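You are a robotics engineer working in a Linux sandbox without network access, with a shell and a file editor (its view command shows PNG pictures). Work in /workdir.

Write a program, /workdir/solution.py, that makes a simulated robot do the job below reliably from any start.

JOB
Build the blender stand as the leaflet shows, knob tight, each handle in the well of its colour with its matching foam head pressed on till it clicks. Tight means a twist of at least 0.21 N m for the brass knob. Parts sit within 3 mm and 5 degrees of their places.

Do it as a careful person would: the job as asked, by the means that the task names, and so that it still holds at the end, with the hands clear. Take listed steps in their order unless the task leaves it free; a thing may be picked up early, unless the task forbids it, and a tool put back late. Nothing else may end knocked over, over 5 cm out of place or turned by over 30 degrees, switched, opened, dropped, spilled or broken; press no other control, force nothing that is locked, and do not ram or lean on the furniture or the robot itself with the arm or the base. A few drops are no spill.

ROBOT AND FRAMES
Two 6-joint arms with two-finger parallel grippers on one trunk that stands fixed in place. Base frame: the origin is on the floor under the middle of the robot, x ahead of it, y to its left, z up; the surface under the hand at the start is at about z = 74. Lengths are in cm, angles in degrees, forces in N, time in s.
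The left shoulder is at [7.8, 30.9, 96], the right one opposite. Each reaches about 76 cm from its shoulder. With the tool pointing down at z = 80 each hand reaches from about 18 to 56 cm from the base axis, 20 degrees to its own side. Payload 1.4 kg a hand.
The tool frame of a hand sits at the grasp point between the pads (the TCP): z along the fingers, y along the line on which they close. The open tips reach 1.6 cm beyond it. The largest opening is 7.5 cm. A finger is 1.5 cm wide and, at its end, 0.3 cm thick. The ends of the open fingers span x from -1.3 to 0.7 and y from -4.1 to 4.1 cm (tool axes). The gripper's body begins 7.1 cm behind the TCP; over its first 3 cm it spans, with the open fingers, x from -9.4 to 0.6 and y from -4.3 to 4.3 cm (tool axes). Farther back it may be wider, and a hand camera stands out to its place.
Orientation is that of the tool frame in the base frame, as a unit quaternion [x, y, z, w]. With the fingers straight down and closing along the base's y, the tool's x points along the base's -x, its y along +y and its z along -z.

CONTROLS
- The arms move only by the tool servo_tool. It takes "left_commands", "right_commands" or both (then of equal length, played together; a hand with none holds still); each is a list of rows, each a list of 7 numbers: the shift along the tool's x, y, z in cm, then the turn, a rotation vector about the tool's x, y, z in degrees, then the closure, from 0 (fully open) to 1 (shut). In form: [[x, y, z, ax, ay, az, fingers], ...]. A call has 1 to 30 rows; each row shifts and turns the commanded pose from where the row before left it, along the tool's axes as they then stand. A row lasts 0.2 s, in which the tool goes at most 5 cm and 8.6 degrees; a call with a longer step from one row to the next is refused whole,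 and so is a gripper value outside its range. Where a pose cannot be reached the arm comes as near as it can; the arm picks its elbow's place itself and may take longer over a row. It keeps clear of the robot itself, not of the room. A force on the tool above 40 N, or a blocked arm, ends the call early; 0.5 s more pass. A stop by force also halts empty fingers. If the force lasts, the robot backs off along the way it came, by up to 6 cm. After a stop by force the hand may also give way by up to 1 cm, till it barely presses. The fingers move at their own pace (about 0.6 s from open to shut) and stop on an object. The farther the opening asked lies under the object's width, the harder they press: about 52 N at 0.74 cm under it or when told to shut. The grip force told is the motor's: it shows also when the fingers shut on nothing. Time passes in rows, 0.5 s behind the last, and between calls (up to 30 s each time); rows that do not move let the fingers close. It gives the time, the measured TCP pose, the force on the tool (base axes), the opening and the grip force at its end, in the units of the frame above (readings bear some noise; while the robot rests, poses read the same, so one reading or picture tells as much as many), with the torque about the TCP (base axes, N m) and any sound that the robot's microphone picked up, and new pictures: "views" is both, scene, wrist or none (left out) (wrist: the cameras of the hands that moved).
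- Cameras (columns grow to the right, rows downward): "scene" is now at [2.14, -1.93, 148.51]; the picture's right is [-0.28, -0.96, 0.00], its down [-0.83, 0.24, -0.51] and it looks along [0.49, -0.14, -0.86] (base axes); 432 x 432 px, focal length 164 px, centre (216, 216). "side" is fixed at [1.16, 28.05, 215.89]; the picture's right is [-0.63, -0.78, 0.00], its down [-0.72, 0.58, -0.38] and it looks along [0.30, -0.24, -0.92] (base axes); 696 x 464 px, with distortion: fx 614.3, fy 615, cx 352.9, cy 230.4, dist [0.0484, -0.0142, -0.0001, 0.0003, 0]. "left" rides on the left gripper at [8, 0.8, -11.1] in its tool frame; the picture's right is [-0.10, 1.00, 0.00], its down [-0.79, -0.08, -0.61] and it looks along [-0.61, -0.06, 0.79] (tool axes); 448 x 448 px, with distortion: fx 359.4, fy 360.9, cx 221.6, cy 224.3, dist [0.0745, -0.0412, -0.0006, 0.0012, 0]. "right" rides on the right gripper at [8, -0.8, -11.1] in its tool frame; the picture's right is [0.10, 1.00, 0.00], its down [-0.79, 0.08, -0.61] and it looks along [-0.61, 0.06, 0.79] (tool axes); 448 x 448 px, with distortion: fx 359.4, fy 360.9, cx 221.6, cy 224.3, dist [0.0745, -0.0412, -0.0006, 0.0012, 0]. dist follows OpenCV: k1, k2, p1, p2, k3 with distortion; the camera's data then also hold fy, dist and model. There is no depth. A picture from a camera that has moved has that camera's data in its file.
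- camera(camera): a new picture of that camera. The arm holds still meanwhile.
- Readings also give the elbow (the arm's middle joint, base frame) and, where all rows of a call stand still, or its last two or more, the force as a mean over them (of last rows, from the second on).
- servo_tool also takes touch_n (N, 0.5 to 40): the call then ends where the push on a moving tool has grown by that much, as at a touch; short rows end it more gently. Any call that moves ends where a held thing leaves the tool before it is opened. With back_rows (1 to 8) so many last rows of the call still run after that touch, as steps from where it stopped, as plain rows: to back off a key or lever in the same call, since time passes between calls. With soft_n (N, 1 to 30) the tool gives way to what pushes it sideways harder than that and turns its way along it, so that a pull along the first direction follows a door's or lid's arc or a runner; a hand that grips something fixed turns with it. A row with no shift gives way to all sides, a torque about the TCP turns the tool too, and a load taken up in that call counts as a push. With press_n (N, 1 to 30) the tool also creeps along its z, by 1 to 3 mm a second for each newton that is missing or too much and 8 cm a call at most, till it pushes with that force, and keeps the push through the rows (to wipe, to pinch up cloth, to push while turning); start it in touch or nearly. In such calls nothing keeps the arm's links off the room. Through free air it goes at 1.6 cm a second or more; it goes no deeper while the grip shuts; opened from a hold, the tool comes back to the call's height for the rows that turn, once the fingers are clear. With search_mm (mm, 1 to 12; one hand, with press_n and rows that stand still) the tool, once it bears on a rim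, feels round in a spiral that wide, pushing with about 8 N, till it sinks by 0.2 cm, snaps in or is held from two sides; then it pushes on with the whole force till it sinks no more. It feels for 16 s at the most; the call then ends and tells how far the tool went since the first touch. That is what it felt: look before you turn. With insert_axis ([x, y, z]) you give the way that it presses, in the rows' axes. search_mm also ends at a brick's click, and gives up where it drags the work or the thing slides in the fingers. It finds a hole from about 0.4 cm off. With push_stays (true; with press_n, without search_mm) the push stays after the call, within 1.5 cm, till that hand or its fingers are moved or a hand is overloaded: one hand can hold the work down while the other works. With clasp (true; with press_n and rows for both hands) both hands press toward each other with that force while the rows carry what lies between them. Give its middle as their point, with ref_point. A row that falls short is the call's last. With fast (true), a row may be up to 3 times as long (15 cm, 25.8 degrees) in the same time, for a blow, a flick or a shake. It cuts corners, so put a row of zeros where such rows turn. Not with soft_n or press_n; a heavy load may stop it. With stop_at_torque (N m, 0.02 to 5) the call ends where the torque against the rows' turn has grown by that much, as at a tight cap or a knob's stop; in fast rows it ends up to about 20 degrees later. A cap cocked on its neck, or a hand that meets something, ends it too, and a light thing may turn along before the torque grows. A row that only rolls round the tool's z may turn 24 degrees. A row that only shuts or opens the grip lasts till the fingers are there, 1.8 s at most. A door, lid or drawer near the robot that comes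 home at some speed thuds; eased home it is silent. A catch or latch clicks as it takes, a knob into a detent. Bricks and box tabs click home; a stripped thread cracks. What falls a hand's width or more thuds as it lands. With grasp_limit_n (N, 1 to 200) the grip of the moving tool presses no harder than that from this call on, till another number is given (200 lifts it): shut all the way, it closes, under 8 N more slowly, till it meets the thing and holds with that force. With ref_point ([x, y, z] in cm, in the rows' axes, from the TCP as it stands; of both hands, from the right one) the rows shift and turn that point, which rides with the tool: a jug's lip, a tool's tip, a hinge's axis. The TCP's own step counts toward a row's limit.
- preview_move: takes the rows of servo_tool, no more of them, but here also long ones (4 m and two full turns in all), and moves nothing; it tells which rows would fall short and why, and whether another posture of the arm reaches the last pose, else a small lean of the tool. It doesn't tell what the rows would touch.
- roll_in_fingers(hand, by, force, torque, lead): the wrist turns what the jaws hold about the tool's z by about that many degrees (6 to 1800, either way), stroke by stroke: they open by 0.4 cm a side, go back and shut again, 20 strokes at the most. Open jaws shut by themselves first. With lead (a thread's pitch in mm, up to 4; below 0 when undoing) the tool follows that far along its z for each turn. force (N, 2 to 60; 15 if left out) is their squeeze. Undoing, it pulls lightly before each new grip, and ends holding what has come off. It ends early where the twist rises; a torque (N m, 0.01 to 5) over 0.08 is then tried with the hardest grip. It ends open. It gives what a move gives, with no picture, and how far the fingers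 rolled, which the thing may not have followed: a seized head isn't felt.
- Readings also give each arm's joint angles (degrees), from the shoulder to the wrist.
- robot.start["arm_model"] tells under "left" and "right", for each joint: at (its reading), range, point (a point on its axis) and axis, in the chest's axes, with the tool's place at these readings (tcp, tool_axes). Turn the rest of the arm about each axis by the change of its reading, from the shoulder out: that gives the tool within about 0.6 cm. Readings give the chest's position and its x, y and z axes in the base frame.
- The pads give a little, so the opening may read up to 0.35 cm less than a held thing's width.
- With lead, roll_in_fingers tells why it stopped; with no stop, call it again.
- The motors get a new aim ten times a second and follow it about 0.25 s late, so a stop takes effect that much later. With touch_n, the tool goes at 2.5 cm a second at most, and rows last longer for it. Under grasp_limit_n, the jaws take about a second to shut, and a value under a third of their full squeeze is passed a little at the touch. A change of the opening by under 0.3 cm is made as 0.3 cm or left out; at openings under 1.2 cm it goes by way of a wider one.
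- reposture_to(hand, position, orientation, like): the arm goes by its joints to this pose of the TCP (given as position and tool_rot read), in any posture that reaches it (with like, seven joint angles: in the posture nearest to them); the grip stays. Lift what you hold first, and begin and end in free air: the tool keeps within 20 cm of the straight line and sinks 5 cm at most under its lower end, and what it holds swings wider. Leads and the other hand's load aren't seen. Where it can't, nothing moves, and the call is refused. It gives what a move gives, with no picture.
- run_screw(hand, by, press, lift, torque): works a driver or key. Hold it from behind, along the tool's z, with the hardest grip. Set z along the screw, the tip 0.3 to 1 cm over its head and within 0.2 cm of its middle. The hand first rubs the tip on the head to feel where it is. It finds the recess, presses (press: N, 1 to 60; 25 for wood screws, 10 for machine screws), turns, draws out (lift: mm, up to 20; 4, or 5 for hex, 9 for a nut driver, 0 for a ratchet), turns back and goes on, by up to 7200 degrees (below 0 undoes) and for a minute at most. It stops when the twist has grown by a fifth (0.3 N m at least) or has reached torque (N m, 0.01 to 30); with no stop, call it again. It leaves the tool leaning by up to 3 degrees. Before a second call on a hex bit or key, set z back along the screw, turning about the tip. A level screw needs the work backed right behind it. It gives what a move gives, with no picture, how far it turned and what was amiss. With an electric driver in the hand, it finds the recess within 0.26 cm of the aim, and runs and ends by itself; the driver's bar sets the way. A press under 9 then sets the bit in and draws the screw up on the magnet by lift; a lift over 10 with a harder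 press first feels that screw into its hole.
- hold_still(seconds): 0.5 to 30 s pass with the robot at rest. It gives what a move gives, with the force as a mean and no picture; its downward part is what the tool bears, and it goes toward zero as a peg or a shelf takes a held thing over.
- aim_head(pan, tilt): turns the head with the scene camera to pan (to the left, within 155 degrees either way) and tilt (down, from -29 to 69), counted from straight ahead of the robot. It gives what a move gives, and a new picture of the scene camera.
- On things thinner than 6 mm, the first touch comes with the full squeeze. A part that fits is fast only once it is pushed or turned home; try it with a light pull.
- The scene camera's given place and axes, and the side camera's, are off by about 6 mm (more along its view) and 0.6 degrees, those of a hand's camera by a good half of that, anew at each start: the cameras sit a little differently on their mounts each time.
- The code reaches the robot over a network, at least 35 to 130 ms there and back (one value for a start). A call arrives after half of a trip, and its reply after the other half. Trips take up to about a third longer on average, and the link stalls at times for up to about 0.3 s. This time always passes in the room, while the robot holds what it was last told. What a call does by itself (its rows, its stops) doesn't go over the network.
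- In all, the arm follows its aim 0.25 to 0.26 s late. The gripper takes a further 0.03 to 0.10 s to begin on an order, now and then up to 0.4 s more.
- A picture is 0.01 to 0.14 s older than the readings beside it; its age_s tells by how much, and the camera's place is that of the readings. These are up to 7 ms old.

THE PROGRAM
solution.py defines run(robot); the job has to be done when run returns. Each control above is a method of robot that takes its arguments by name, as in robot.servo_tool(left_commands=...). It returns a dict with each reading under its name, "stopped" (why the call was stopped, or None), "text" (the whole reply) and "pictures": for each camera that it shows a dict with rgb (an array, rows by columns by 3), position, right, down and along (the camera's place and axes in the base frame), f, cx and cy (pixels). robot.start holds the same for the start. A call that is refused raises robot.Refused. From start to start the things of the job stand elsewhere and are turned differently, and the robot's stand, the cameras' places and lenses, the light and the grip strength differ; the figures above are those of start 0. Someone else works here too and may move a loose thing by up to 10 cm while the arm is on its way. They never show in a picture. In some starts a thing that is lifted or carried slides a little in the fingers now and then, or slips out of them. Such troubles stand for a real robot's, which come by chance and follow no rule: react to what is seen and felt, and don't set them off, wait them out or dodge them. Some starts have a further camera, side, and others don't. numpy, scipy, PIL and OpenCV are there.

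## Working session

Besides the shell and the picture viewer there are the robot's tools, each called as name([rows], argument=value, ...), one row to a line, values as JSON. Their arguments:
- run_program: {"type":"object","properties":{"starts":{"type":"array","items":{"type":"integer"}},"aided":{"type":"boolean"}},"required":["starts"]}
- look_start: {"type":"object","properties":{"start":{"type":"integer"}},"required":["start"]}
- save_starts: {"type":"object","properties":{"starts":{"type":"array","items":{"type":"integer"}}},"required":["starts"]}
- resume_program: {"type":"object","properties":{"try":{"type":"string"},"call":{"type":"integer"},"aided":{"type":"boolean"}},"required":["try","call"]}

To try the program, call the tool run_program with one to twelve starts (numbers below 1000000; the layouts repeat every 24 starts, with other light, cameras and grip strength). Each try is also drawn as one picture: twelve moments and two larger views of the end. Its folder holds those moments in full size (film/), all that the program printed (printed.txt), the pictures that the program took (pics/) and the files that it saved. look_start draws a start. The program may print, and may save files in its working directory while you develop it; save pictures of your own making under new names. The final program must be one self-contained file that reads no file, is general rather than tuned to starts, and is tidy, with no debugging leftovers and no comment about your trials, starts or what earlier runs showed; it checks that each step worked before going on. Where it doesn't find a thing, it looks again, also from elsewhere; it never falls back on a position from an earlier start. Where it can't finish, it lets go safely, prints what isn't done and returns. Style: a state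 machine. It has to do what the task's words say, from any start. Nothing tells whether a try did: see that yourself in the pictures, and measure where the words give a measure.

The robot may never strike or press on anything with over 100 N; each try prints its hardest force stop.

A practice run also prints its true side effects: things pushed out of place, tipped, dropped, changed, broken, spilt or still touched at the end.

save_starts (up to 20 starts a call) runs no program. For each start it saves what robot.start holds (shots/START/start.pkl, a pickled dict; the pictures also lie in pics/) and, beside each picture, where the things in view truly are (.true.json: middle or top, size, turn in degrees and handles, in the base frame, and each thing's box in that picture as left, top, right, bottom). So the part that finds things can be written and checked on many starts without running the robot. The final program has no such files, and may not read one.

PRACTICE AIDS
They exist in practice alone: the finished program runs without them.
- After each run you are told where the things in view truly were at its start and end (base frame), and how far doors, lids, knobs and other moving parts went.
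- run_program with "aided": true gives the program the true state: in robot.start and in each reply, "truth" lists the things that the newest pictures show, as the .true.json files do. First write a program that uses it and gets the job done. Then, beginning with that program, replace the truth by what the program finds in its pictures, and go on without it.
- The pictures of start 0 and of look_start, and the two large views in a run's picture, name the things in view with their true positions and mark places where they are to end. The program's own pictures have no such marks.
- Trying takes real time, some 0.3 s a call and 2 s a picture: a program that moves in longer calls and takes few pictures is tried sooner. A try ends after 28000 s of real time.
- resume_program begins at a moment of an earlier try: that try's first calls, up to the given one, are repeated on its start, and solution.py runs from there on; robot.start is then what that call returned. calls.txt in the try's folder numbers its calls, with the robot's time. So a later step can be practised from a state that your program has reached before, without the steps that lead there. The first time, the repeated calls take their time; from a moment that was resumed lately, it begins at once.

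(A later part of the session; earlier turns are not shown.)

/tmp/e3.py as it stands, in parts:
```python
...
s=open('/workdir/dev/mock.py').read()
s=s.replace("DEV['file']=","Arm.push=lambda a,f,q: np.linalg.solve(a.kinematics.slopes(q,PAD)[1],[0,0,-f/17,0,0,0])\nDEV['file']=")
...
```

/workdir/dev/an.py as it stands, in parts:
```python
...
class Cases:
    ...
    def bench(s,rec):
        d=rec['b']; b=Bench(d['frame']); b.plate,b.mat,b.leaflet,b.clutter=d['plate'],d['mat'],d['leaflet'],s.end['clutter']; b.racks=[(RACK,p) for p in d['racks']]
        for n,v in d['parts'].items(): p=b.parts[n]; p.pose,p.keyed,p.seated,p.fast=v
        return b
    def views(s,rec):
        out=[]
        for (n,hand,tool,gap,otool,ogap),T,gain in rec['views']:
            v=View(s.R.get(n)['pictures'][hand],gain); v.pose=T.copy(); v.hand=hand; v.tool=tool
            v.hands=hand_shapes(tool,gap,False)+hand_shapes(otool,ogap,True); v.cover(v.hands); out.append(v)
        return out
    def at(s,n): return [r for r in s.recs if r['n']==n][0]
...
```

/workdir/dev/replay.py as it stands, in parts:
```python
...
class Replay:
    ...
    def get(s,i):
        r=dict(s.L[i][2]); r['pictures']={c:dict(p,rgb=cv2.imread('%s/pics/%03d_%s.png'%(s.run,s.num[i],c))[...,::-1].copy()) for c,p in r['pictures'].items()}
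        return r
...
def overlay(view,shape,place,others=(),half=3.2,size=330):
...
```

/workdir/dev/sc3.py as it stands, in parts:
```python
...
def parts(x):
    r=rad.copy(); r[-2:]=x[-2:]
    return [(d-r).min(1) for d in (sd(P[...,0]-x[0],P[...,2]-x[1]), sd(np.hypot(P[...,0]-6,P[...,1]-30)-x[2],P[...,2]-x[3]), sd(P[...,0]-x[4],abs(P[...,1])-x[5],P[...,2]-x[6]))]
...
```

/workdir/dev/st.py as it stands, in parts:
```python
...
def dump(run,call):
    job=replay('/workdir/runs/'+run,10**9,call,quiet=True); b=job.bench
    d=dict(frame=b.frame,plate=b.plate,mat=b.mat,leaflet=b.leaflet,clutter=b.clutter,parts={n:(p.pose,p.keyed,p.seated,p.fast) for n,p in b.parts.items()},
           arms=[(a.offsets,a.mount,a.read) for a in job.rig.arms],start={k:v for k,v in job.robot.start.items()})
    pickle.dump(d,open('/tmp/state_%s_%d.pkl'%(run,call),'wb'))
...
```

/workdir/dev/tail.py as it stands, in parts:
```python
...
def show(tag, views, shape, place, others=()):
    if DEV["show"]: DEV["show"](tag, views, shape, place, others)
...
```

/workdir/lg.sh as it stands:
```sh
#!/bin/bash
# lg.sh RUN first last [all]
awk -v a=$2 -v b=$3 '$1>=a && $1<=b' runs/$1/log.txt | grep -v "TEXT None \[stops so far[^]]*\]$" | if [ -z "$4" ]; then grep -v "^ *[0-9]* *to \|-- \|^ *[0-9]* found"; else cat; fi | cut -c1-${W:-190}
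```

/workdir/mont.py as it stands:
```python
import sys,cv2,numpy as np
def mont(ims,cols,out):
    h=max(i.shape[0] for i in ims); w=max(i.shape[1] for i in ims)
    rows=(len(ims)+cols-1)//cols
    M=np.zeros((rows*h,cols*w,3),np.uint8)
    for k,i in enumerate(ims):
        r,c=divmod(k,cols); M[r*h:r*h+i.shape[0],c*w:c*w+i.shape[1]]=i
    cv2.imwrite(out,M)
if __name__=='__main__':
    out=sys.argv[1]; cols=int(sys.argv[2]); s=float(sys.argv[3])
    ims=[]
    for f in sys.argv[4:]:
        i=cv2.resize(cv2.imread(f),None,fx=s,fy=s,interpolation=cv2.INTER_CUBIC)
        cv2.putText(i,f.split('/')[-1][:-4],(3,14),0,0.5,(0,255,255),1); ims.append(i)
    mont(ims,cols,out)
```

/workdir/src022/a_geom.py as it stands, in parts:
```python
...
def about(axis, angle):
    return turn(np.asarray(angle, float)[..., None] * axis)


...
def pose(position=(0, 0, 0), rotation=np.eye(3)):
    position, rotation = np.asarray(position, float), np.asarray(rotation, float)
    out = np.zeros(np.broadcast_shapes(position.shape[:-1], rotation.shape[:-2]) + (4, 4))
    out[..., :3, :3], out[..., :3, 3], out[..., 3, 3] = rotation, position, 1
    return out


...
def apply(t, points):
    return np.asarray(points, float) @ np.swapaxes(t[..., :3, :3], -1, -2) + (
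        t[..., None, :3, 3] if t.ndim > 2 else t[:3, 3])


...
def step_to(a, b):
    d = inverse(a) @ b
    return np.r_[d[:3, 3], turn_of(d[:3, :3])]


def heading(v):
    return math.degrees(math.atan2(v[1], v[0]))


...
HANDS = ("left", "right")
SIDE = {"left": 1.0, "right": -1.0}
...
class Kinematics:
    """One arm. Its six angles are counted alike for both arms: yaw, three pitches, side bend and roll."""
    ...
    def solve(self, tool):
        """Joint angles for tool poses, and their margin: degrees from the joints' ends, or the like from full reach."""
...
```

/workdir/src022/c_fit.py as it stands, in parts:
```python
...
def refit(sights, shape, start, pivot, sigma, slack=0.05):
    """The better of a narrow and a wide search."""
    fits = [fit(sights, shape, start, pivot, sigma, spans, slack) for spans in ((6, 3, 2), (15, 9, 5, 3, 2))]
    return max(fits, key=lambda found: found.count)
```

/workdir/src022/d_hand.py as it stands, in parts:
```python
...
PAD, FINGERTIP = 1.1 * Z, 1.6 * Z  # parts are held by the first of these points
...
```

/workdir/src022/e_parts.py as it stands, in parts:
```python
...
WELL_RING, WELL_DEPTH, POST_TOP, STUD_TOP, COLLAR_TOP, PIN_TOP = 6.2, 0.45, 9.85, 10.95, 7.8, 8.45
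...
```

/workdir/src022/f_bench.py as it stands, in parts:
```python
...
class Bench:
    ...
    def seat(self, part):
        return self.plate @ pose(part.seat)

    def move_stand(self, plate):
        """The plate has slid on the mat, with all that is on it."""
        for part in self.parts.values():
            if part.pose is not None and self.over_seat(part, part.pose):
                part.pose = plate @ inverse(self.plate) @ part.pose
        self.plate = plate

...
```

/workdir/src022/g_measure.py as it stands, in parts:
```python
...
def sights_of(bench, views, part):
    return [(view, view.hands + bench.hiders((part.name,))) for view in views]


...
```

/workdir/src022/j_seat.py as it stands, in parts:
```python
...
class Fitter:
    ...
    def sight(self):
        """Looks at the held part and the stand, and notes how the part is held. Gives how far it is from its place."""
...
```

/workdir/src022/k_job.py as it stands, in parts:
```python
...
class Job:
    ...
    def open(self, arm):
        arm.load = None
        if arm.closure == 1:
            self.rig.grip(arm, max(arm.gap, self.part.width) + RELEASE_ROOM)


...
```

```bash
cd /workdir && python3 dev/heads.py 022_start78 022_start91 022_start92 | cut -c1-330
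```

```text
== 022_start78
 948 teal    r t39  1.1(-1,+1|1) 0.8(-0,+0|1) 0.8(+0,+0|3) 0.7(+2,-0|0) 0.7(+3,-1|4) 0.7(+4,-1|4) 0.7(+4,-1|6) p4:0.66(+3,-1|10)
      P1           S[ 0.  0.1 -0.1 4. -1.4] 1.0(-1,-1|0) 0.9(-1,-1|-1) 0.7(-1,-1|2) 0.5(+1,-1|0) 0.4(+2,-1|3) 0.3(+2,-1|5) 0.2(+3,-1|5) 0.2(+3,-1|4) 0.2(+3,-1|8) SNAP p4:-0.01(+2,-0|8)
1000 blue    l t39  1.1(+1,+1|3) 1.0(-0,-0|3) 0.9(+0,-0|3) 0.6(+2,-2|3) 0.6(+3,-1|6) p4:0.39(+2,-1|6) p8:0.28(+1,-1|6) SNAP p12:0.01(+1,-1|9)
1038 green   r t33  1.0(+0,-0|-1) 1.0(-0,+1|0) 0.6(-1,+0|3) 0.6(-1,+2|2) 0.6(-1,+2|7) p4:0.30(-1,+1|7) p8:0.15(-0,+1|8) SNAP p12:-0.06(+0,+0|9)
1077 yellow  r t27  0.9(-1,+0|4) 0.8(-0,+0|1) 0.8(+0,+1|3) 0.8(+0,-0|7) p4:0.89(+0,+0|14)
      P1           S[-0. -0. -0.1 -0.3 -2. ] 0.8(+0,-0|-0) 0.8(+1,-0|3) 0.8(+2,-0|8) p4:0.82(+1,-0|11)
      P2           S[-0.  0.  0.  0.5 1.4] 1.0(+1,-0|1) 0.9(+2,-1|-1) 0.8(+2,-1|2) 0.7(+4,-1|4) 0.8(+4,-1|9) p4:0.74(+4,-1|12)
      P3           S[-0. -0.1 -0.1 0.2 2.5] 1.0(-1,+0|1) 0.8(-1,+0|1) 0.7(-1,+0|2) 0.8(-0,-0|8) p4:0.62(-0,+0|5) p8:0.62(-0,+0|9) p12:0.68(-1,-1|16)
      P4           0.9(+0,+0|-1) S[-0. -0.1 0. -0.3 -0.2] 0.6(-0,+1|-0) 0.5(-0,+1|0) 0.3(+0,+1|1) 0.1(+0,+1|2) 0.1(+2,+0|4) 0.1(+3,-0|6) p4:-0.03(+3,+0|5) p8:-0.08(+3,+1|9) SNAP p12:-0.26(+2,+0|10)
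1157 purple  l t33  1.1(+1,-1|-1) 0.9(-1,+1|2) 0.8(-1,+1|1) 0.7(+2,-1|1) 0.8(+2,-1|7) p4:0.74(+2,+0|10)
      P1           S[ 0.1 0.1 -0.1 2.2 -0.2] 0.8(-1,-0|-0) 0.6(+2,-1|2) 0.6(+2,-1|2) 0.5(+3,-2|4) 0.5(+3,-2|5) p4:0.58(+3,-2|12)
      P2           S[-0.1 -0.1 0.1 -2.2 0.1] 1.0(+1,+1|2) 0.7(+2,+0|2) 0.7(+2,-1|2) 0.7(+3,-2|7) p4:0.67(+3,-2|9) p8:0.55(+3,-1|9) p12:0.58(+3,-2|13)
      P3           S[ 0.  0.2 -0.  1.9 -0. ] 0.9(-1,+0|1) 0.8(+1,-1|0) 0.6(-0,-1|3) 0.7(+2,-2|2) 0.7(+3,-1|7) p4:0.60(+3,-2|8) p8:0.56(+3,-1|10) p12:0.56(+2,-1|15)
      P4           S[-0.1 -0.2 0. -0.6 1.1] 0.8(+1,+2|0) 0.7(+1,+1|2) 0.7(+1,+1|2) 0.6(+2,+0|4) 0.7(+3,+0|7) p4:0.59(+3,+0|9) p8:0.57(+2,-1|14)
      P5           S[ 0.2 0.2 -0.1 2.3 -0.3] 0.8(-1,-1|0) 0.8(+1,-3|1) 0.6(+1,-2|2) 0.6(+4,-3|4) 0.6(+4,-3|7) p4:0.53(+3,-3|6) p8:0.54(+3,-3|10) p12:0.52(+3,-3|15)
      P6           S[-0.2 -0.2 0. -1.2 1.3] 0.9(-1,+1|2) 0.6(-1,+0|1) 0.6(+2,+1|2) 0.7(+3,-1|7) p4:0.59(+3,-1|7) p8:0.50(+2,-1|9) p12:0.48(+2,-1|12) p16:0.49(+1,-1|18)
      P7           S[-0. -0. -0.  0.1 0.8] 1.0(+2,+1|2) 0.9(+2,+0|3) 0.6(+2,-0|3) 0.6(+2,-0|3) 0.5(+5,-1|4) 0.5(+5,-1|3) 0.5(+6,-1|5) 0.5(+6,-1|7) p4:0.44(+6,-1|11) p8:0.38(+6,-1|13) p12:0.38(+5,-2|17) S[ 0.3 -0.  0.6 1.9 0.5]
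      P8           S[-0.2 0.2 -0.6 2.1 1.6] 0.6(+0,+2|0) 0.5(+1,-0|2) 0.4(+1,+0|2) 0.4(+3,+0|5) 0.3(+3,+0|6) p4:0.20(+3,-1|7) SNAP p8:-0.12(+1,+0|8)
1297 orange  r t18  0.7(+0,+1|-1) 0.4(+1,-0|2) 0.4(+1,-1|3) 0.4(+0,-1|5) 0.4(+1,-1|6) p4:0.27(+1,-1|9) p8:0.14(+0,-0|6) SNAP p12:0.01(+1,-0|10)
1335 pink    r t28  0.8(-0,+0|0) 0.7(+1,-1|1) 0.5(+2,-1|2) 0.4(+3,-2|4) 0.3(+3,-2|3) 0.2(+3,-2|7) p4:0.10(+2,-1|7) SNAP p8:-0.10(+2,-1|9)
1374 red     r t26  1.1(-1,+1|-1) 0.9(-0,+0|-0) 0.8(+0,+0|2) 0.7(+1,+0|3) 0.8(+1,+1|9) p4:0.78(+2,+0|10)
      P1           S[-0.2 -0. -0.2 -1.3 1.1] 0.9(+0,+0|0) 0.6(+1,-0|1) 0.7(+2,+0|-0) 0.5(+1,+0|2) 0.5(+2,+0|4) 0.3(+3,+2|5) p4:0.18(+3,+2|8) p8:0.15(+2,+2|8) SNAP p12:-0.11(+1,+1|10)
== 022_start91
 925 teal    r t28  0.8(-1,+1|1) 0.7(-0,+2|4) 0.6(+0,+2|2) 0.3(+1,+3|3) 0.3(+1,+2|5) 0.3(+0,+3|8) SNAP p4:-0.06(-1,+2|7)
 965 blue    r t33  0.9(-1,-0|-2) 0.7(-0,+0|1) 0.6(-1,+1|2) 0.6(-1,+2|0) 0.6(-1,+2|5) 0.5(-1,+2|6) p4:0.31(-0,+1|8) p8:0.08(+0,+1|9) SNAP p12:-0.07(+0,+0|9)
1004 green   r t21  1.1(+1,-0|0) 1.1(+1,+1|1) 0.7(+0,+0|1) 0.6(+1,+0|1) 0.5(+1,+1|2) 0.4(+2,+1|5) 0.4(+2,+2|7) p4:0.13(+1,+3|5) p8:0.06(+1,+2|8) SNAP p12:-0.20(+0,+2|8)
1045 purple  r t28  0.9(-1,-1|2) 0.8(+1,-1|3) 0.9(+1,-0|7) p4:0.86(+1,-1|10)
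      P1           S[ 0.2 -0.2 -0.1 -2.6 -1.9] 0.9(-1,+0|-0) 0.8(+2,+2|2) 0.7(+2,+3|2) 0.7(+3,+2|7) p4:0.59(+3,+2|5) p8:0.63(+3,+2|10) p12:0.60(+2,+2|13)
      P2           S[-0.2 0.1 0.1 1.5 1.4] 0.8(+4,+0|2) 0.8(+4,+1|5) 0.8(+4,+1|6) p4:0.66(+3,+2|4) p8:0.71(+3,+2|10) p12:0.65(+3,+2|14)
      P3           S[ 0.2 -0.1 -0.1 -2. -1.6] 0.9(-2,-0|1) 0.7(-2,-1|-0) 0.7(+1,+0|1) 0.7(+1,+1|6) p4:0.64(+0,+1|7) p8:0.68(+0,+1|13)
      P4           S[ 0. -0.  0.1 1.2 0.8] 0.9(-1,+0|2) 0.8(-1,+1|2) 0.7(+1,+2|3) 0.6(+3,+3|5) 0.5(+3,+3|6) p4:0.41(+3,+2|7) p8:0.29(+3,+2|9) SNAP p12:-0.02(+2,+2|9)
1129 yellow  r t19  0.9(-0,-1|-1) 0.6(+1,-1|2) 0.6(+1,-1|3) 0.5(+1,-1|7) p4:0.44(-0,-2|9) p8:0.36(+0,-1|7) p12:0.32(+0,-2|11) p16:0.33(+0,-1|15) S[ 0.1 -0.1 0.2 -0.4 -0.1] p20:0.55(+1,-2|17) p24:0.52(+1,-2|20) p28:0.51(+0,-2|22) p32:0.40(+0,-1|24) p36:0.29(+1,+1|25) SNAP p40:0.13(-0,+1|27)
1175 pink    r t18  0.7(-1,-1|-0) 0.6(+1,-2|2) 0.5(+1,-2|2) 0.4(+1,-2|6) p4:0.27(+2,-2|8) p8:0.19(+1,-2|7) SNAP p12:-0.03(+0,+0|9)
1212 orange  r t17  1.0(+1,-1|2) 0.9(+1,-0|2) 0.8(+1,+0|4) 0.6(+2,-0|5) 0.6(+2,-0|6) p4:0.35(+1,-1|8) p8:0.28(+1,-0|6) p12:0.36(+1,-0|12) S[ 0.  0.  0.1 -0.2 -0.4] SNAP p16:0.39(+0,-0|13)
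1252 red     r t25  0.9(-1,+0|1) 0.8(+0,+0|4) 0.8(+0,+1|6) p4:0.87(+0,+1|12)
      P1           S[-0.  0. -0.2 -0.1 0.5] 1.0(-0,-0|-0) 0.8(+1,+0|0) 0.6(+1,-0|3) 0.6(+2,+0|4) 0.5(+3,+0|6) p4:0.34(+3,+1|5) p8:0.24(+3,+0|8) SNAP p12:0.01(+1,-0|10)
== 022_start92
 950 teal    l t33  1.1(+0,-1|0) 1.0(+0,-0|1) 0.7(+0,-1|-0) 0.7(+4,-1|-0) 0.7(+4,-1|5) p4:0.56(+4,-1|2) p8:0.62(+4,-2|10)
      P1           S[-0.1 0. -0.1 1. -0.2] 0.8(-1,-0|0) 0.8(+4,-2|1) 0.5(+2,-2|2) 0.5(+3,-2|3) 0.5(+6,-2|4) 0.6(+6,-3|9) p4:0.53(+6,-2|12)
      P2           0.7(-2,+1|-1) S[-0.1 -0.1 0.1 0.4 -0.2] 0.8(+3,-2|1) 0.8(+3,-1|-1) 0.7(+6,-2|4) 0.6(+6,-3|4) 0.6(+6,-3|4) 0.6(+6,-3|7) p4:0.57(+5,-3|10) p8:0.55(+5,-3|14)
      P3           S[ 0.2 -0.1 -0. -1.6 -1.7] 0.8(-3,+1|-1) 0.8(-0,-1|5) 0.8(+0,-1|6) p4:0.72(+1,-0|7) p8:0.62(+0,+0|7) p12:0.63(+0,-0|13)
      P4           S[-0.1 0.2 -0.2 1. -1. ] 0.7(-0,+2|1) 0.6(+1,+1|0) 0.5(+1,+1|1) 0.4(+4,-0|4) 0.3(+5,-1|5) 0.2(+5,-1|5) p4:0.07(+4,-1|8) SNAP p8:-0.17(+4,+0|7)
1035 blue    l t28  0.8(+1,-0|-0) 0.6(-1,-0|-0) 0.5(+0,-3|2) 0.4(-1,-3|-0) 0.3(-0,-3|5) 0.2(-1,-4|6) p4:0.12(-1,-3|8) SNAP p8:-0.12(-1,-3|8)
1071 green   r t30  0.9(-0,-0|-1) 0.9(+1,-0|1) 0.7(+2,+1|2) 0.6(+2,+1|4) 0.5(+3,+1|6) p4:0.34(+1,+1|7) p8:0.12(+1,-0|9) SNAP p12:-0.08(+1,-0|9)
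1112 purple  l t35  1.0(+1,-1|0) 0.9(+0,+1|2) 0.7(+1,-0|3) 0.7(+2,-0|4) 0.6(+3,-1|5) p4:0.38(+3,-1|7) p8:0.34(+2,-1|9) SNAP p12:0.04(+1,-0|9)
1155 yellow  l t41  0.9(+1,+2|2) 0.8(-0,+0|3) 0.7(-0,-1|3) 0.6(-1,-2|4) 0.5(-1,-2|5) p4:0.38(-1,-2|6) p8:0.25(-1,-2|9) SNAP p12:-0.05(-0,-1|9)
1194 pink    r t24  1.2(+0,-0|3) 1.1(+0,-0|2) 0.7(+0,-2|3) 0.7(+0,-2|4) 0.6(-0,-3|5) 0.4(+0,-3|2) 0.3(+1,-3|9) SNAP p4:0.12(+0,-3|9)
1235 orange  r t22  0.8(-0,+1|1) 0.7(+1,-0|2) 0.6(+1,-1|4) 0.5(+0,-2|6) p4:0.35(+1,-2|5) p8:0.32(+1,-1|8) SNAP p12:0.08(+0,+1|9)
1271 red     r t19  0.9(+2,-1|0) 0.8(+2,-1|1) 0.8(+3,-1|2) 0.7(+4,-1|2) 0.7(+4,-0|6) p4:0.65(+5,-1|10)
      P1           S[-0.1 0.2 0.  2. -1. ] 0.9(-1,-1|-1) 0.8(+0,-1|4) 0.8(+1,-1|9) p4:0.72(+1,-1|8) p8:0.76(+1,-1|12)
      P2           S[ 0. -0.  0.1 -0.2 -0.4] 0.8(-0,+0|-1) 0.7(+2,-0|2) 0.6(+4,-1|4) 0.6(+4,-1|5) p4:0.34(+4,-1|6) SNAP p8:0.22(+3,-0|8)
```

```bash
cd /workdir && cat dev/lib.py dev/t41.py; W=200 ./lg.sh 022_start78 1140 1290 | grep -v "press" | head -60
```

```text
import sys,pickle,time,os,glob; sys.path.insert(0,'/workdir/dev'); sys.path.insert(0,'/workdir')
for f in sorted(glob.glob('/workdir/'+os.environ.get('SRC','src')+'/*.py')): exec(compile(open(f).read(),f,'exec'))
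from mont import mont
from truth import truth,PL
np.set_printoptions(precision=2,suppress=True,linewidth=170)
def rd(r,h): return pose(r[h+'_position'],Rotation.from_quat(r[h+'_tool_rot']).as_matrix())
SKIP,STOP,LAX=(),None,True

exec(compile(open('/workdir/dev/tail.py').read(),'tail.py','exec'))
def fat(d):
    v=View(d); v.hands=[([FINGERS[1],FINGERS[-1],RAIL,BACK_OF_HAND][k],p) for k,p in d['hands']]; v.cover(v.hands); return v
from an import *
C=Cases(sys.argv[1]); ims=[]
for n in map(int,sys.argv[2:]):
    r=C.at(n); b=C.bench(r); V=C.views(r); b.move_stand(r['plate'])
    print(n,'plate',b.plate[:2,3],heading(b.plate[:3,0]),'disc rel',step_to(b.seat(b.parts['disc']),b.parts['disc'].pose),r['slack'])
    for v,T in zip(V,r['after']):
        print('  anchor step',step_to(v.pose,T)); v.pose=T
        held=[(b.parts[r['part']].shape,p) for p in r['held']]
        S,stand=stand_in(b,[v],held)
        im=cv2.resize(np.clip(v.rgb*v.gain,0,255).astype(np.uint8)[...,::-1],None,fx=2,fy=2,interpolation=cv2.INTER_CUBIC)
        for pts,_,kind,_ in stand.marks(v,b.plate,S[0][1]):
            for q in v.project(apply(b.plate,pts))*2+0.5: cv2.circle(im,tuple(np.rint(q).astype(int).tolist()),1,(255,0,255),-1)
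        for p in b.parts.values():
            if p.seated and p.kind=='handle':
                for pts,_,kind,_ in p.shape.marks(v,b.seat(p),v.hands+b.hiders((p.name,))):
                    for q in v.project(apply(b.seat(p),pts))*2+0.5: cv2.circle(im,tuple(np.rint(q).astype(int).tolist()),1,(0,255,255),-1)
        im=im[:520]; cv2.putText(im,'%d %s'%(n,v.hand),(3,20),0,.7,(0,0,255),2); ims.append(im)
mont(ims,2,'/workdir/v/show.png')
1140 hover [0.11 0.03 0.59] share 0.85 73
1146 grasp: miss [0.09 -0.04 0.14 0.16 0.23 0.19] gap 2.61 of 2.79 force [-4.50 7.21 2.79] moved [-0.05 -0.09 0.03 -0.03 -0.04 0.13] sag [0.12 -0.08 -0.06 -0.05 0.01 0.21]
1148 held [0.04 -0.11 -0.11 -1.65 -1.01 -0.24] share 0.86 49 gap 2.61
1148 put True [56.03 5.01 83.93] slope 0.00 angles [-26.33 46.61 69.99 30.09 1.32 2.47] tilt 33.34
1149 observer 99.77 [-10.18 -24.57 4.69]
1154   stand moved [-0.30 -0.16 -0.00 0.00 -0.00 -0.18] 0.88 150
1154   handle [0.09 0.01 -0.15 0.55 0.06] 0.77 82
1154   sight: change [0.05 -0.13 -0.11 1.55 -1.94 -0.36] share 0.81 70 at [0.22 0.02 1.71 1.62 -1.67 -0.39] [0.10 0.10]
1157   handle [0.09 -0.01 -0.16 0.60 0.20] 0.81 76
1157   sight: change [-0.13 -0.11 0.07 -2.03 0.49 0.07] share 0.79 62 at [-0.10 -0.12 1.18 -2.09 0.35 0.01] [0.10 0.10]
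1164   PECK 1
1167   handle [0.08 -0.02 -0.14 -0.43 -0.66] 0.85 85
1167   sight: change [0.13 0.09 -0.13 2.23 -0.20 0.04] share 0.79 72 at [0.27 -0.07 1.32 2.22 -0.51 -0.09] [0.10 0.10]
1175   PECK 2
1178   handle [0.09 -0.03 -0.15 -0.45 -0.64] 0.80 88
1178   sight: change [-0.13 -0.11 0.10 -2.23 0.08 -0.48] share 0.84 67 at [-0.08 -0.21 1.76 -2.32 0.33 -0.57] [0.10 0.10]
1188   PECK 3
1191   handle [0.09 -0.02 -0.15 -0.24 -0.74] 0.83 81
1191   sight: change [0.03 0.21 -0.02 1.93 -0.02 -0.28] share 0.80 68 at [0.02 0.30 1.42 2.23 -0.05 -0.12] [0.10 0.10]
1201   PECK 4
1204   handle [0.09 -0.03 -0.14 -0.34 -0.60] 0.86 85
1204   sight: change [-0.13 -0.21 0.03 -0.62 1.08 0.59] share 0.74 64 at [-0.16 -0.11 1.56 -0.45 1.51 0.68] [0.10 0.10]
1214   PECK 5
1217   handle [0.10 -0.03 -0.15 -0.11 -0.55] 0.86 82
1217   sight: change [0.19 0.25 -0.08 2.32 -0.30 -0.16] share 0.71 74 at [0.01 0.29 1.27 2.52 -0.48 -0.37] [0.10 0.10]
1227   PECK 6
1230   handle [0.08 -0.04 -0.15 -0.38 -0.42] 0.80 81
1230   sight: change [-0.19 -0.17 0.03 -1.20 1.27 0.15] share 0.77 66 at [-0.29 -0.16 1.48 -1.26 1.66 0.27] [0.10 0.10]
1240   PECK 7
1243   handle [0.07 -0.05 -0.13 0.95 0.94] 0.86 80
1243   sight: change [-0.01 -0.02 -0.04 0.12 0.85 0.22] share 0.76 69 at [0.03 0.23 1.27 0.51 0.79 0.20] [0.10 0.10]
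1256   handle [0.09 -0.05 -0.11 2.34 2.31] 0.88 51
1256   sight: change [0.30 -0.01 0.65 1.88 0.47 0.59] share 0.80 43 at [0.48 -0.18 0.69 1.11 -0.27 0.38] [0.10 0.10]
1257   PECK 8
1259   handle [0.08 -0.05 -0.15 -0.01 -0.59] 0.75 85
1259   slid? [-0.26 0.23 -0.62 3.38 2.76 -0.04] 0.72 75 was 0.66 67
1259   slid? [-0.18 0.29 -0.61 3.99 1.24 -0.18] 0.71 73 was 0.66 67
1259   sight: change [-0.21 0.20 -0.61 2.11 1.55 0.25] share 0.66 67 at [0.05 0.11 0.74 2.63 1.56 0.23] [0.10 0.10]
1266    TEXT None [heard: snap]
1270 check purple head [0.19 -0.05 -0.08] slope 1.17 yaw 25.15 share 0.80 98 sz 0.01 [0.10 0.10]
1275 inspect orange head [48.93 -36.56 74.41] slope 18.82 yaw -2.60 share 0.84 118 like 0.89 [18.63 18.82 18.72 42.38 48.24 153.46 161.62] [1.70 1.73 1.71 1.50 1.52 1.12 1.08]
1275 pick right cost 0.72 angles [-14.86 45.02 93.51 31.46 -2.63 54.33] tilt 10.35
1278 hover [-0.00 0.12 0.14] share 0.88 68
1284 grasp: miss [-0.00 -0.07 -0.02 0.15 0.10 0.13] gap 2.59 of 2.79 force [-5.96 1.28 3.08] moved [-0.11 0.04 0.10 0.22 0.03 0.06] sag [-0.01 0.22 -0.38 0.24 0.08 -0.18]
1286 held [0.12 0.03 -0.12 -1.77 -0.29 0.17] share 0.74 43 gap 2.59
1286 put True [51.42 -5.76 83.93] slope 0.00 angles [28.24 52.04 56.52 53.47 3.72 12.55] tilt 18.34
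1287 observer -49.90 [-25.10 14.49 7.76]
```

```bash
cd /workdir/dev && cat > t43.py <<'EOF'
"""t43.py RUN n...: head over pin, zoomed, as fitted in sight()"""
from an import *
C=Cases(sys.argv[1]); ims=[]
for n in map(int,sys.argv[2:]):
    r=C.at(n); b=C.bench(r); V=C.views(r); b.move_stand(r['plate']); part=b.parts[r['part']]; handle=b.parts[part.mates[0]]
    for v,T in zip(V,r['after']):
        print('  ',v.hand,'anchor step',step_to(v.pose,T)); v.pose=T
    held=(part.shape,r['held'][0]); slack=r['slack']
    sights=[(view,h+[held]) for view,h in sights_of(b,V,handle)]
    fh=refit(sights,handle.shape,handle.pose,b.seat(handle),[0.05,0.05,0.1,1.5,1.5,0.01],slack); handle.pose=fh.pose
    tool=[v.tool for v in V if v.hand==r['arm']][0]; pads=tool@pose(PAD)
    f=refit(sights_of(b,V,part),part.shape,r['held'][0],pads,[0.3,0.3,0.3,3,4,3],slack)
    top=apply(fh.pose,PIN_TOP*Z); R=about(Z,-heading(top-[6,30*SIDE[r['arm']],0]))
    print(n,'head foot - pin top (ahead,left,up)',R@(f.pose[:3,3]-top),'believed',R@(r['held'][0][:3,3]-top),'axis',R@f.pose[:3,2]*57,'sd',np.sqrt(np.diag(f.spread)),f.share,f.count)
    for v in V:
        im=overlay(v,part.shape,f.pose,[(handle.shape,fh.pose)],half=3.0,size=420); cv2.putText(im,'%d %s'%(n,v.hand),(3,14),0,.5,(0,0,255),2); ims.append(im)
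mont(ims,4,'/workdir/v/show.png')
EOF
python3 t43.py 022_start78 1157 1167 1178 1191 1204 1217
```

```text
   left anchor step [-0.23  0.09 -0.06  0.2   0.11 -0.04]
   right anchor step [ 0.3   0.08  0.11  0.2  -0.25 -0.29]
1157 head foot - pin top (ahead,left,up) [ 0.01 -0.13  0.53] believed [0.01 0.02 0.46] axis [-1.26  1.14 56.97] sd [0.01 0.02 0.02 1.66 0.88 2.38] 0.8026315789473685 61
   left anchor step [-0.14 -0.02 -0.03  0.16  0.19 -0.22]
   right anchor step [ 0.26  0.    0.02 -0.02 -0.12 -0.2 ]
1167 head foot - pin top (ahead,left,up) [0.23 0.18 0.67] believed [0.23 0.01 0.78] axis [ 1.08 -1.83 56.96] sd [0.02 0.02 0.03 1.58 0.86 2.46] 0.7555555555555555 68
   left anchor step [-0.26  0.05 -0.05  0.14  0.11 -0.11]
   right anchor step [ 0.28  0.14  0.06  0.27 -0.14 -0.16]
1178 head foot - pin top (ahead,left,up) [ 0.13 -0.2   1.11] believed [ 0.13 -0.02  1.01] axis [-1.55  1.69 56.95] sd [0.01 0.02 0.02 1.64 0.83 2.25] 0.8 64
   left anchor step [-0.2  -0.02 -0.07  0.17  0.36 -0.22]
   right anchor step [ 0.27  0.19  0.03  0.34 -0.13 -0.1 ]
1191 head foot - pin top (ahead,left,up) [-0.27  0.23  0.77] believed [-0.05  0.05  0.8 ] axis [ 4.   -1.89 56.83] sd [0.02 0.01 0.02 1.6  0.73 2.33] 0.7843137254901961 80
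   left anchor step [-0.33  0.05 -0.07  0.16  0.13 -0.15]
   right anchor step [ 0.22  0.04 -0.02  0.1  -0.18 -0.15]
1204 head foot - pin top (ahead,left,up) [-0.01 -0.19  0.91] believed [-0.1   0.04  0.87] axis [ 0.41  1.36 56.98] sd [0.02 0.01 0.03 1.59 0.89 2.18] 0.7126436781609196 62
   left anchor step [-0.15 -0.05 -0.08  0.18  0.35 -0.26]
   right anchor step [ 0.16  0.07  0.06  0.2  -0.01 -0.08]
1217 head foot - pin top (ahead,left,up) [-0.23  0.19  0.61] believed [-0.15 -0.11  0.68] axis [ 2.57 -2.06 56.9 ] sd [0.02 0.01 0.02 1.67 0.72 2.36] 0.78 78
```

View /workdir/v/show.png

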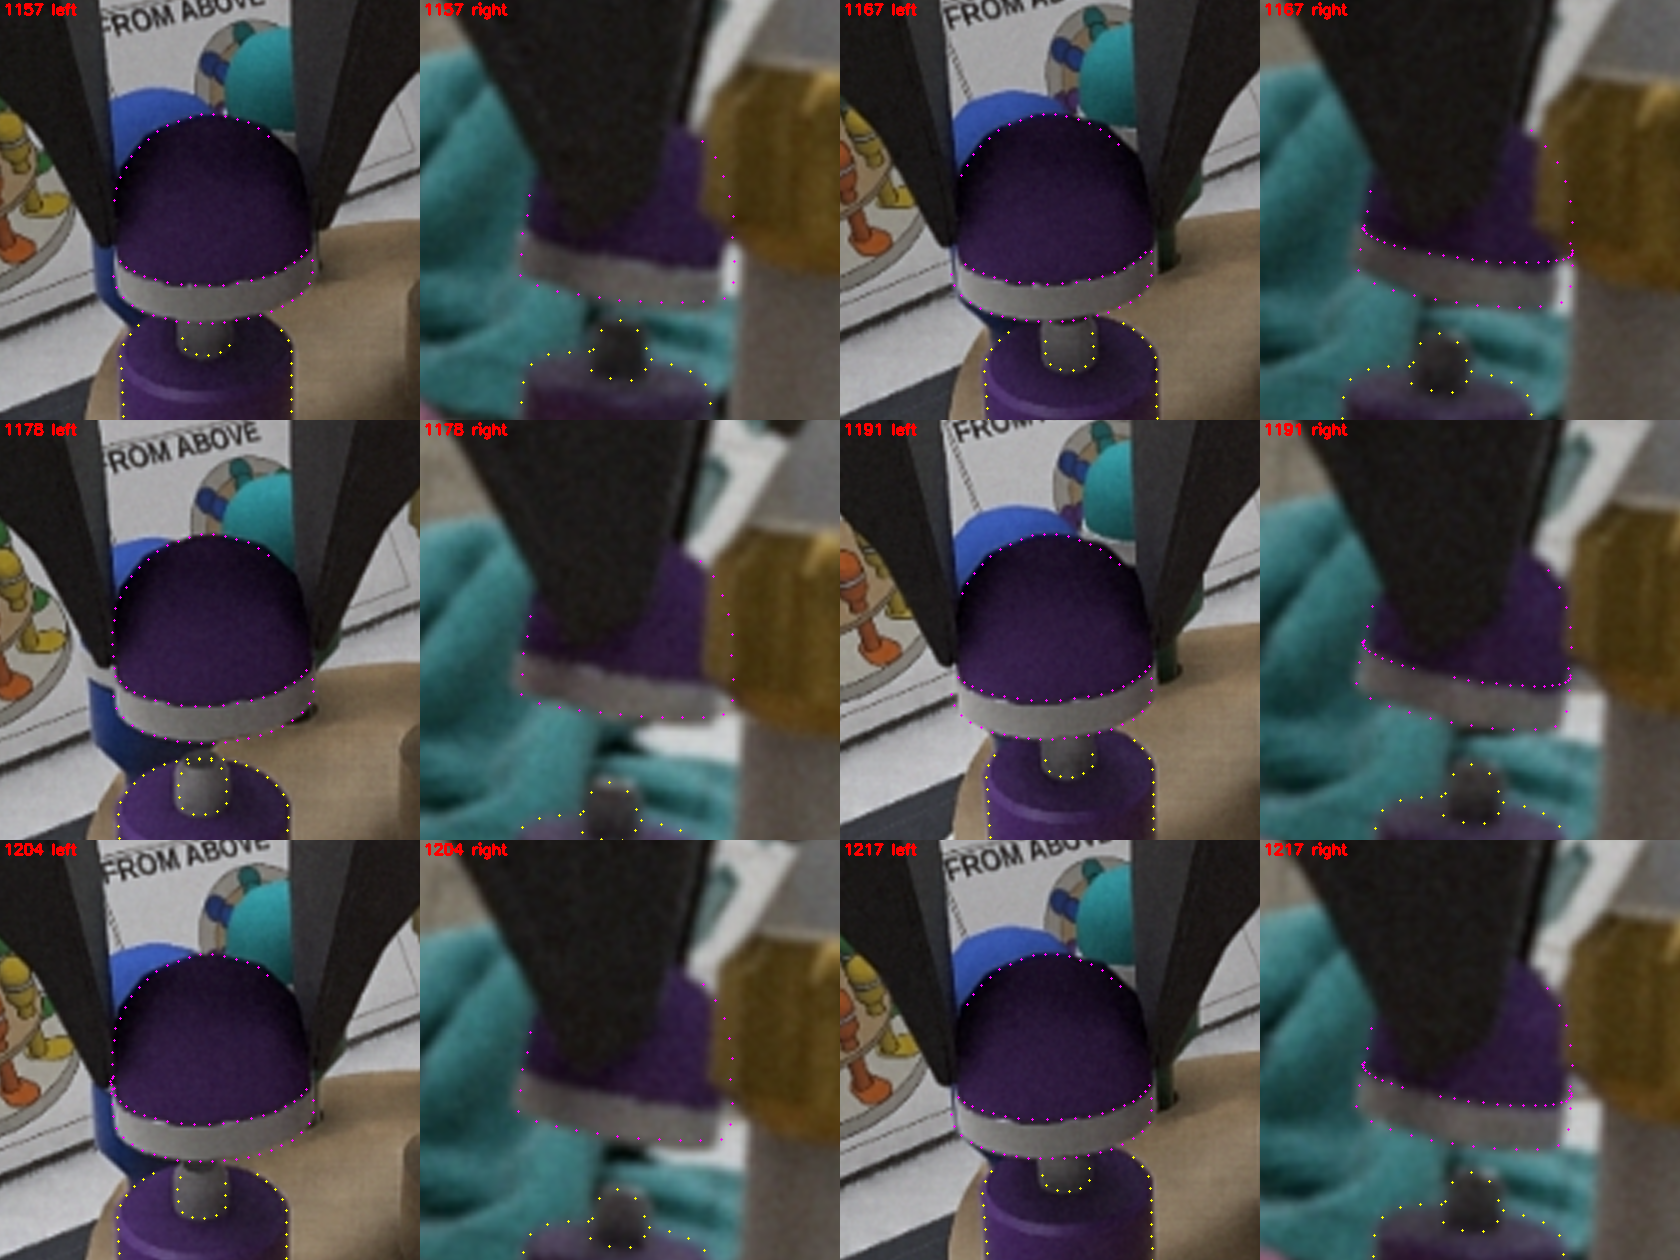

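```bash
cd /workdir/dev && ls ../an && cat > t44.py <<'EOF'
"""t44.py RUN...: for each sight: read angles, wrench, measured foot of the held part -> an/RUN.s.pkl"""
from an import *
for run in sys.argv[1:]:
    C=Cases(run); out=[]; L=C.R.L
    kin={h:Kinematics(h,L[0][2]['arm_model'][h]) for h in HANDS}
    for r in C.recs:
        if r['caller']!='sight': continue
        b=C.bench(r); V=C.views(r); b.move_stand(r['plate']); part=b.parts[r['part']]
        for v,T in zip(V,r['after']): v.pose=T
        slack=r['slack']; tool=V[0].tool; hand=V[0].hand
        f=refit(sights_of(b,V,part),part.known_shape,r['held'][0],tool@pose(PAD),[0.3,0.3,0.3,3,4,3],slack)
        rep=L[r['n']][2]
        out.append(dict(run=run,n=r['n'],part=part.name,hand=hand,tool=tool,q=kin[hand].solve(tool)[0],was=r['held'][0],found=f.pose,share=f.share,sd=np.sqrt(np.diag(f.spread)),slack=slack,plate=r['plate'],plate0=r['b']['plate'],
            cam=r['views'][0][1],cam2=r['after'][0],F=np.array(rep.get(hand+'_mean force',rep[hand+'_wrist_force'])),F1=np.array(rep[hand+'_wrist_force']),T=np.array(rep[hand+'_ft_torque'])))
    pickle.dump(out,open('/workdir/an/%s.s.pkl'%run,'wb')); print(run,len(out))
EOF
(python3 t44.py 022_start78 022_start79 022_start80 022_start85 022_start77 > /tmp/o1.txt 2>&1 &); time python3 t44.py 022_start90 022_start92 022_start93 022_start95 022_start87; cat /tmp/o1.txt; cat /tmp/an1.txt /tmp/an2.txt
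```

```text
022_start78.pkl
022_start79.pkl
022_start80.pkl
022_start85.pkl
022_start90.pkl
022_start92.pkl
022_start93.pkl
022_start95.pkl
022_start90 51
022_start92 49
022_start93 47
022_start95 52
022_start78 58
022_start79 43
022_start80 47
022_start85 50
Traceback (most recent call last):
  File "/workdir/dev/t44.py", line 4, in <module>
    C=Cases(run); out=[]; L=C.R.L
  File "/workdir/dev/an.py", line 23, in __init__
    s.run=run; s.recs,s.end,s.cal=pickle.load(open('/workdir/an/%s.pkl'%run,'rb')); s.R=Replay('/workdir/runs/'+run)
                                              ~~~~^^^^^^^^^^^^^^^^^^^^^^^^^^^^^^^
FileNotFoundError: [Errno 2] No such file or directory: '/workdir/an/022_start77.pkl'
Trouble: the green handle isn't in its place.
Trouble: the green handle isn't in its place.
Trouble: the purple head isn't in its place.
Trouble: the purple handle is nowhere to be seen.
Trouble: the purple handle is nowhere to be seen.
Trouble: the purple handle is nowhere to be seen.
Trouble: the purple handle is nowhere to be seen.
Not done: purple handle, purple head, pink head, red head, orange head.
022_start85 81 1427
Trouble: the teal handle or the stand has shifted.
The stand is built.
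022_start78 80 1409
Trouble: the green handle isn't in its place.
The stand is built.
022_start92 73 1313
Trouble: the orange handle isn't in its place.
The stand is built.
022_start95 76 1287
Trouble: the teal head or the stand has shifted.
Trouble: the teal head isn't in the hand as it should be.
Trouble: the blue head isn't where it was.
Trouble: the purple head isn't in the hand as it should be.
Not done: teal handle, teal head.
022_start80 72 1657
Trouble: the teal handle or the stand has shifted.
Trouble: the teal handle or the stand has shifted.
Trouble: the teal handle or the stand has shifted.
The stand is built.
022_start90 76 1624
Trouble: the blue head isn't in its place.
The stand is built.
022_start93 75 1405
Trouble: the right arm was stopped (stopped in row 6 (right hand): the held thing left the tool; the commanded pose is now the measured one).
The stand is built.
022_start79 66 1299Traceback (most recent call last):
  File "/workdir/dev/t44.py", line 4, in <module>
    C=Cases(run); out=[]; L=C.R.L
  File "/workdir/dev/an.py", line 23, in __init__
    s.run=run; s.recs,s.end,s.cal=pickle.load(open('/workdir/an/%s.pkl'%run,'rb')); s.R=Replay('/workdir/runs/'+run)
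                                              ~~~~^^^^^^^^^^^^^^^^^^^^^^^^^^^^^^^
FileNotFoundError: [Errno 2] No such file or directory: '/workdir/an/022_start87.pkl'

real	2m13.604s
user	1m4.090s
sys	0m0.850s
```

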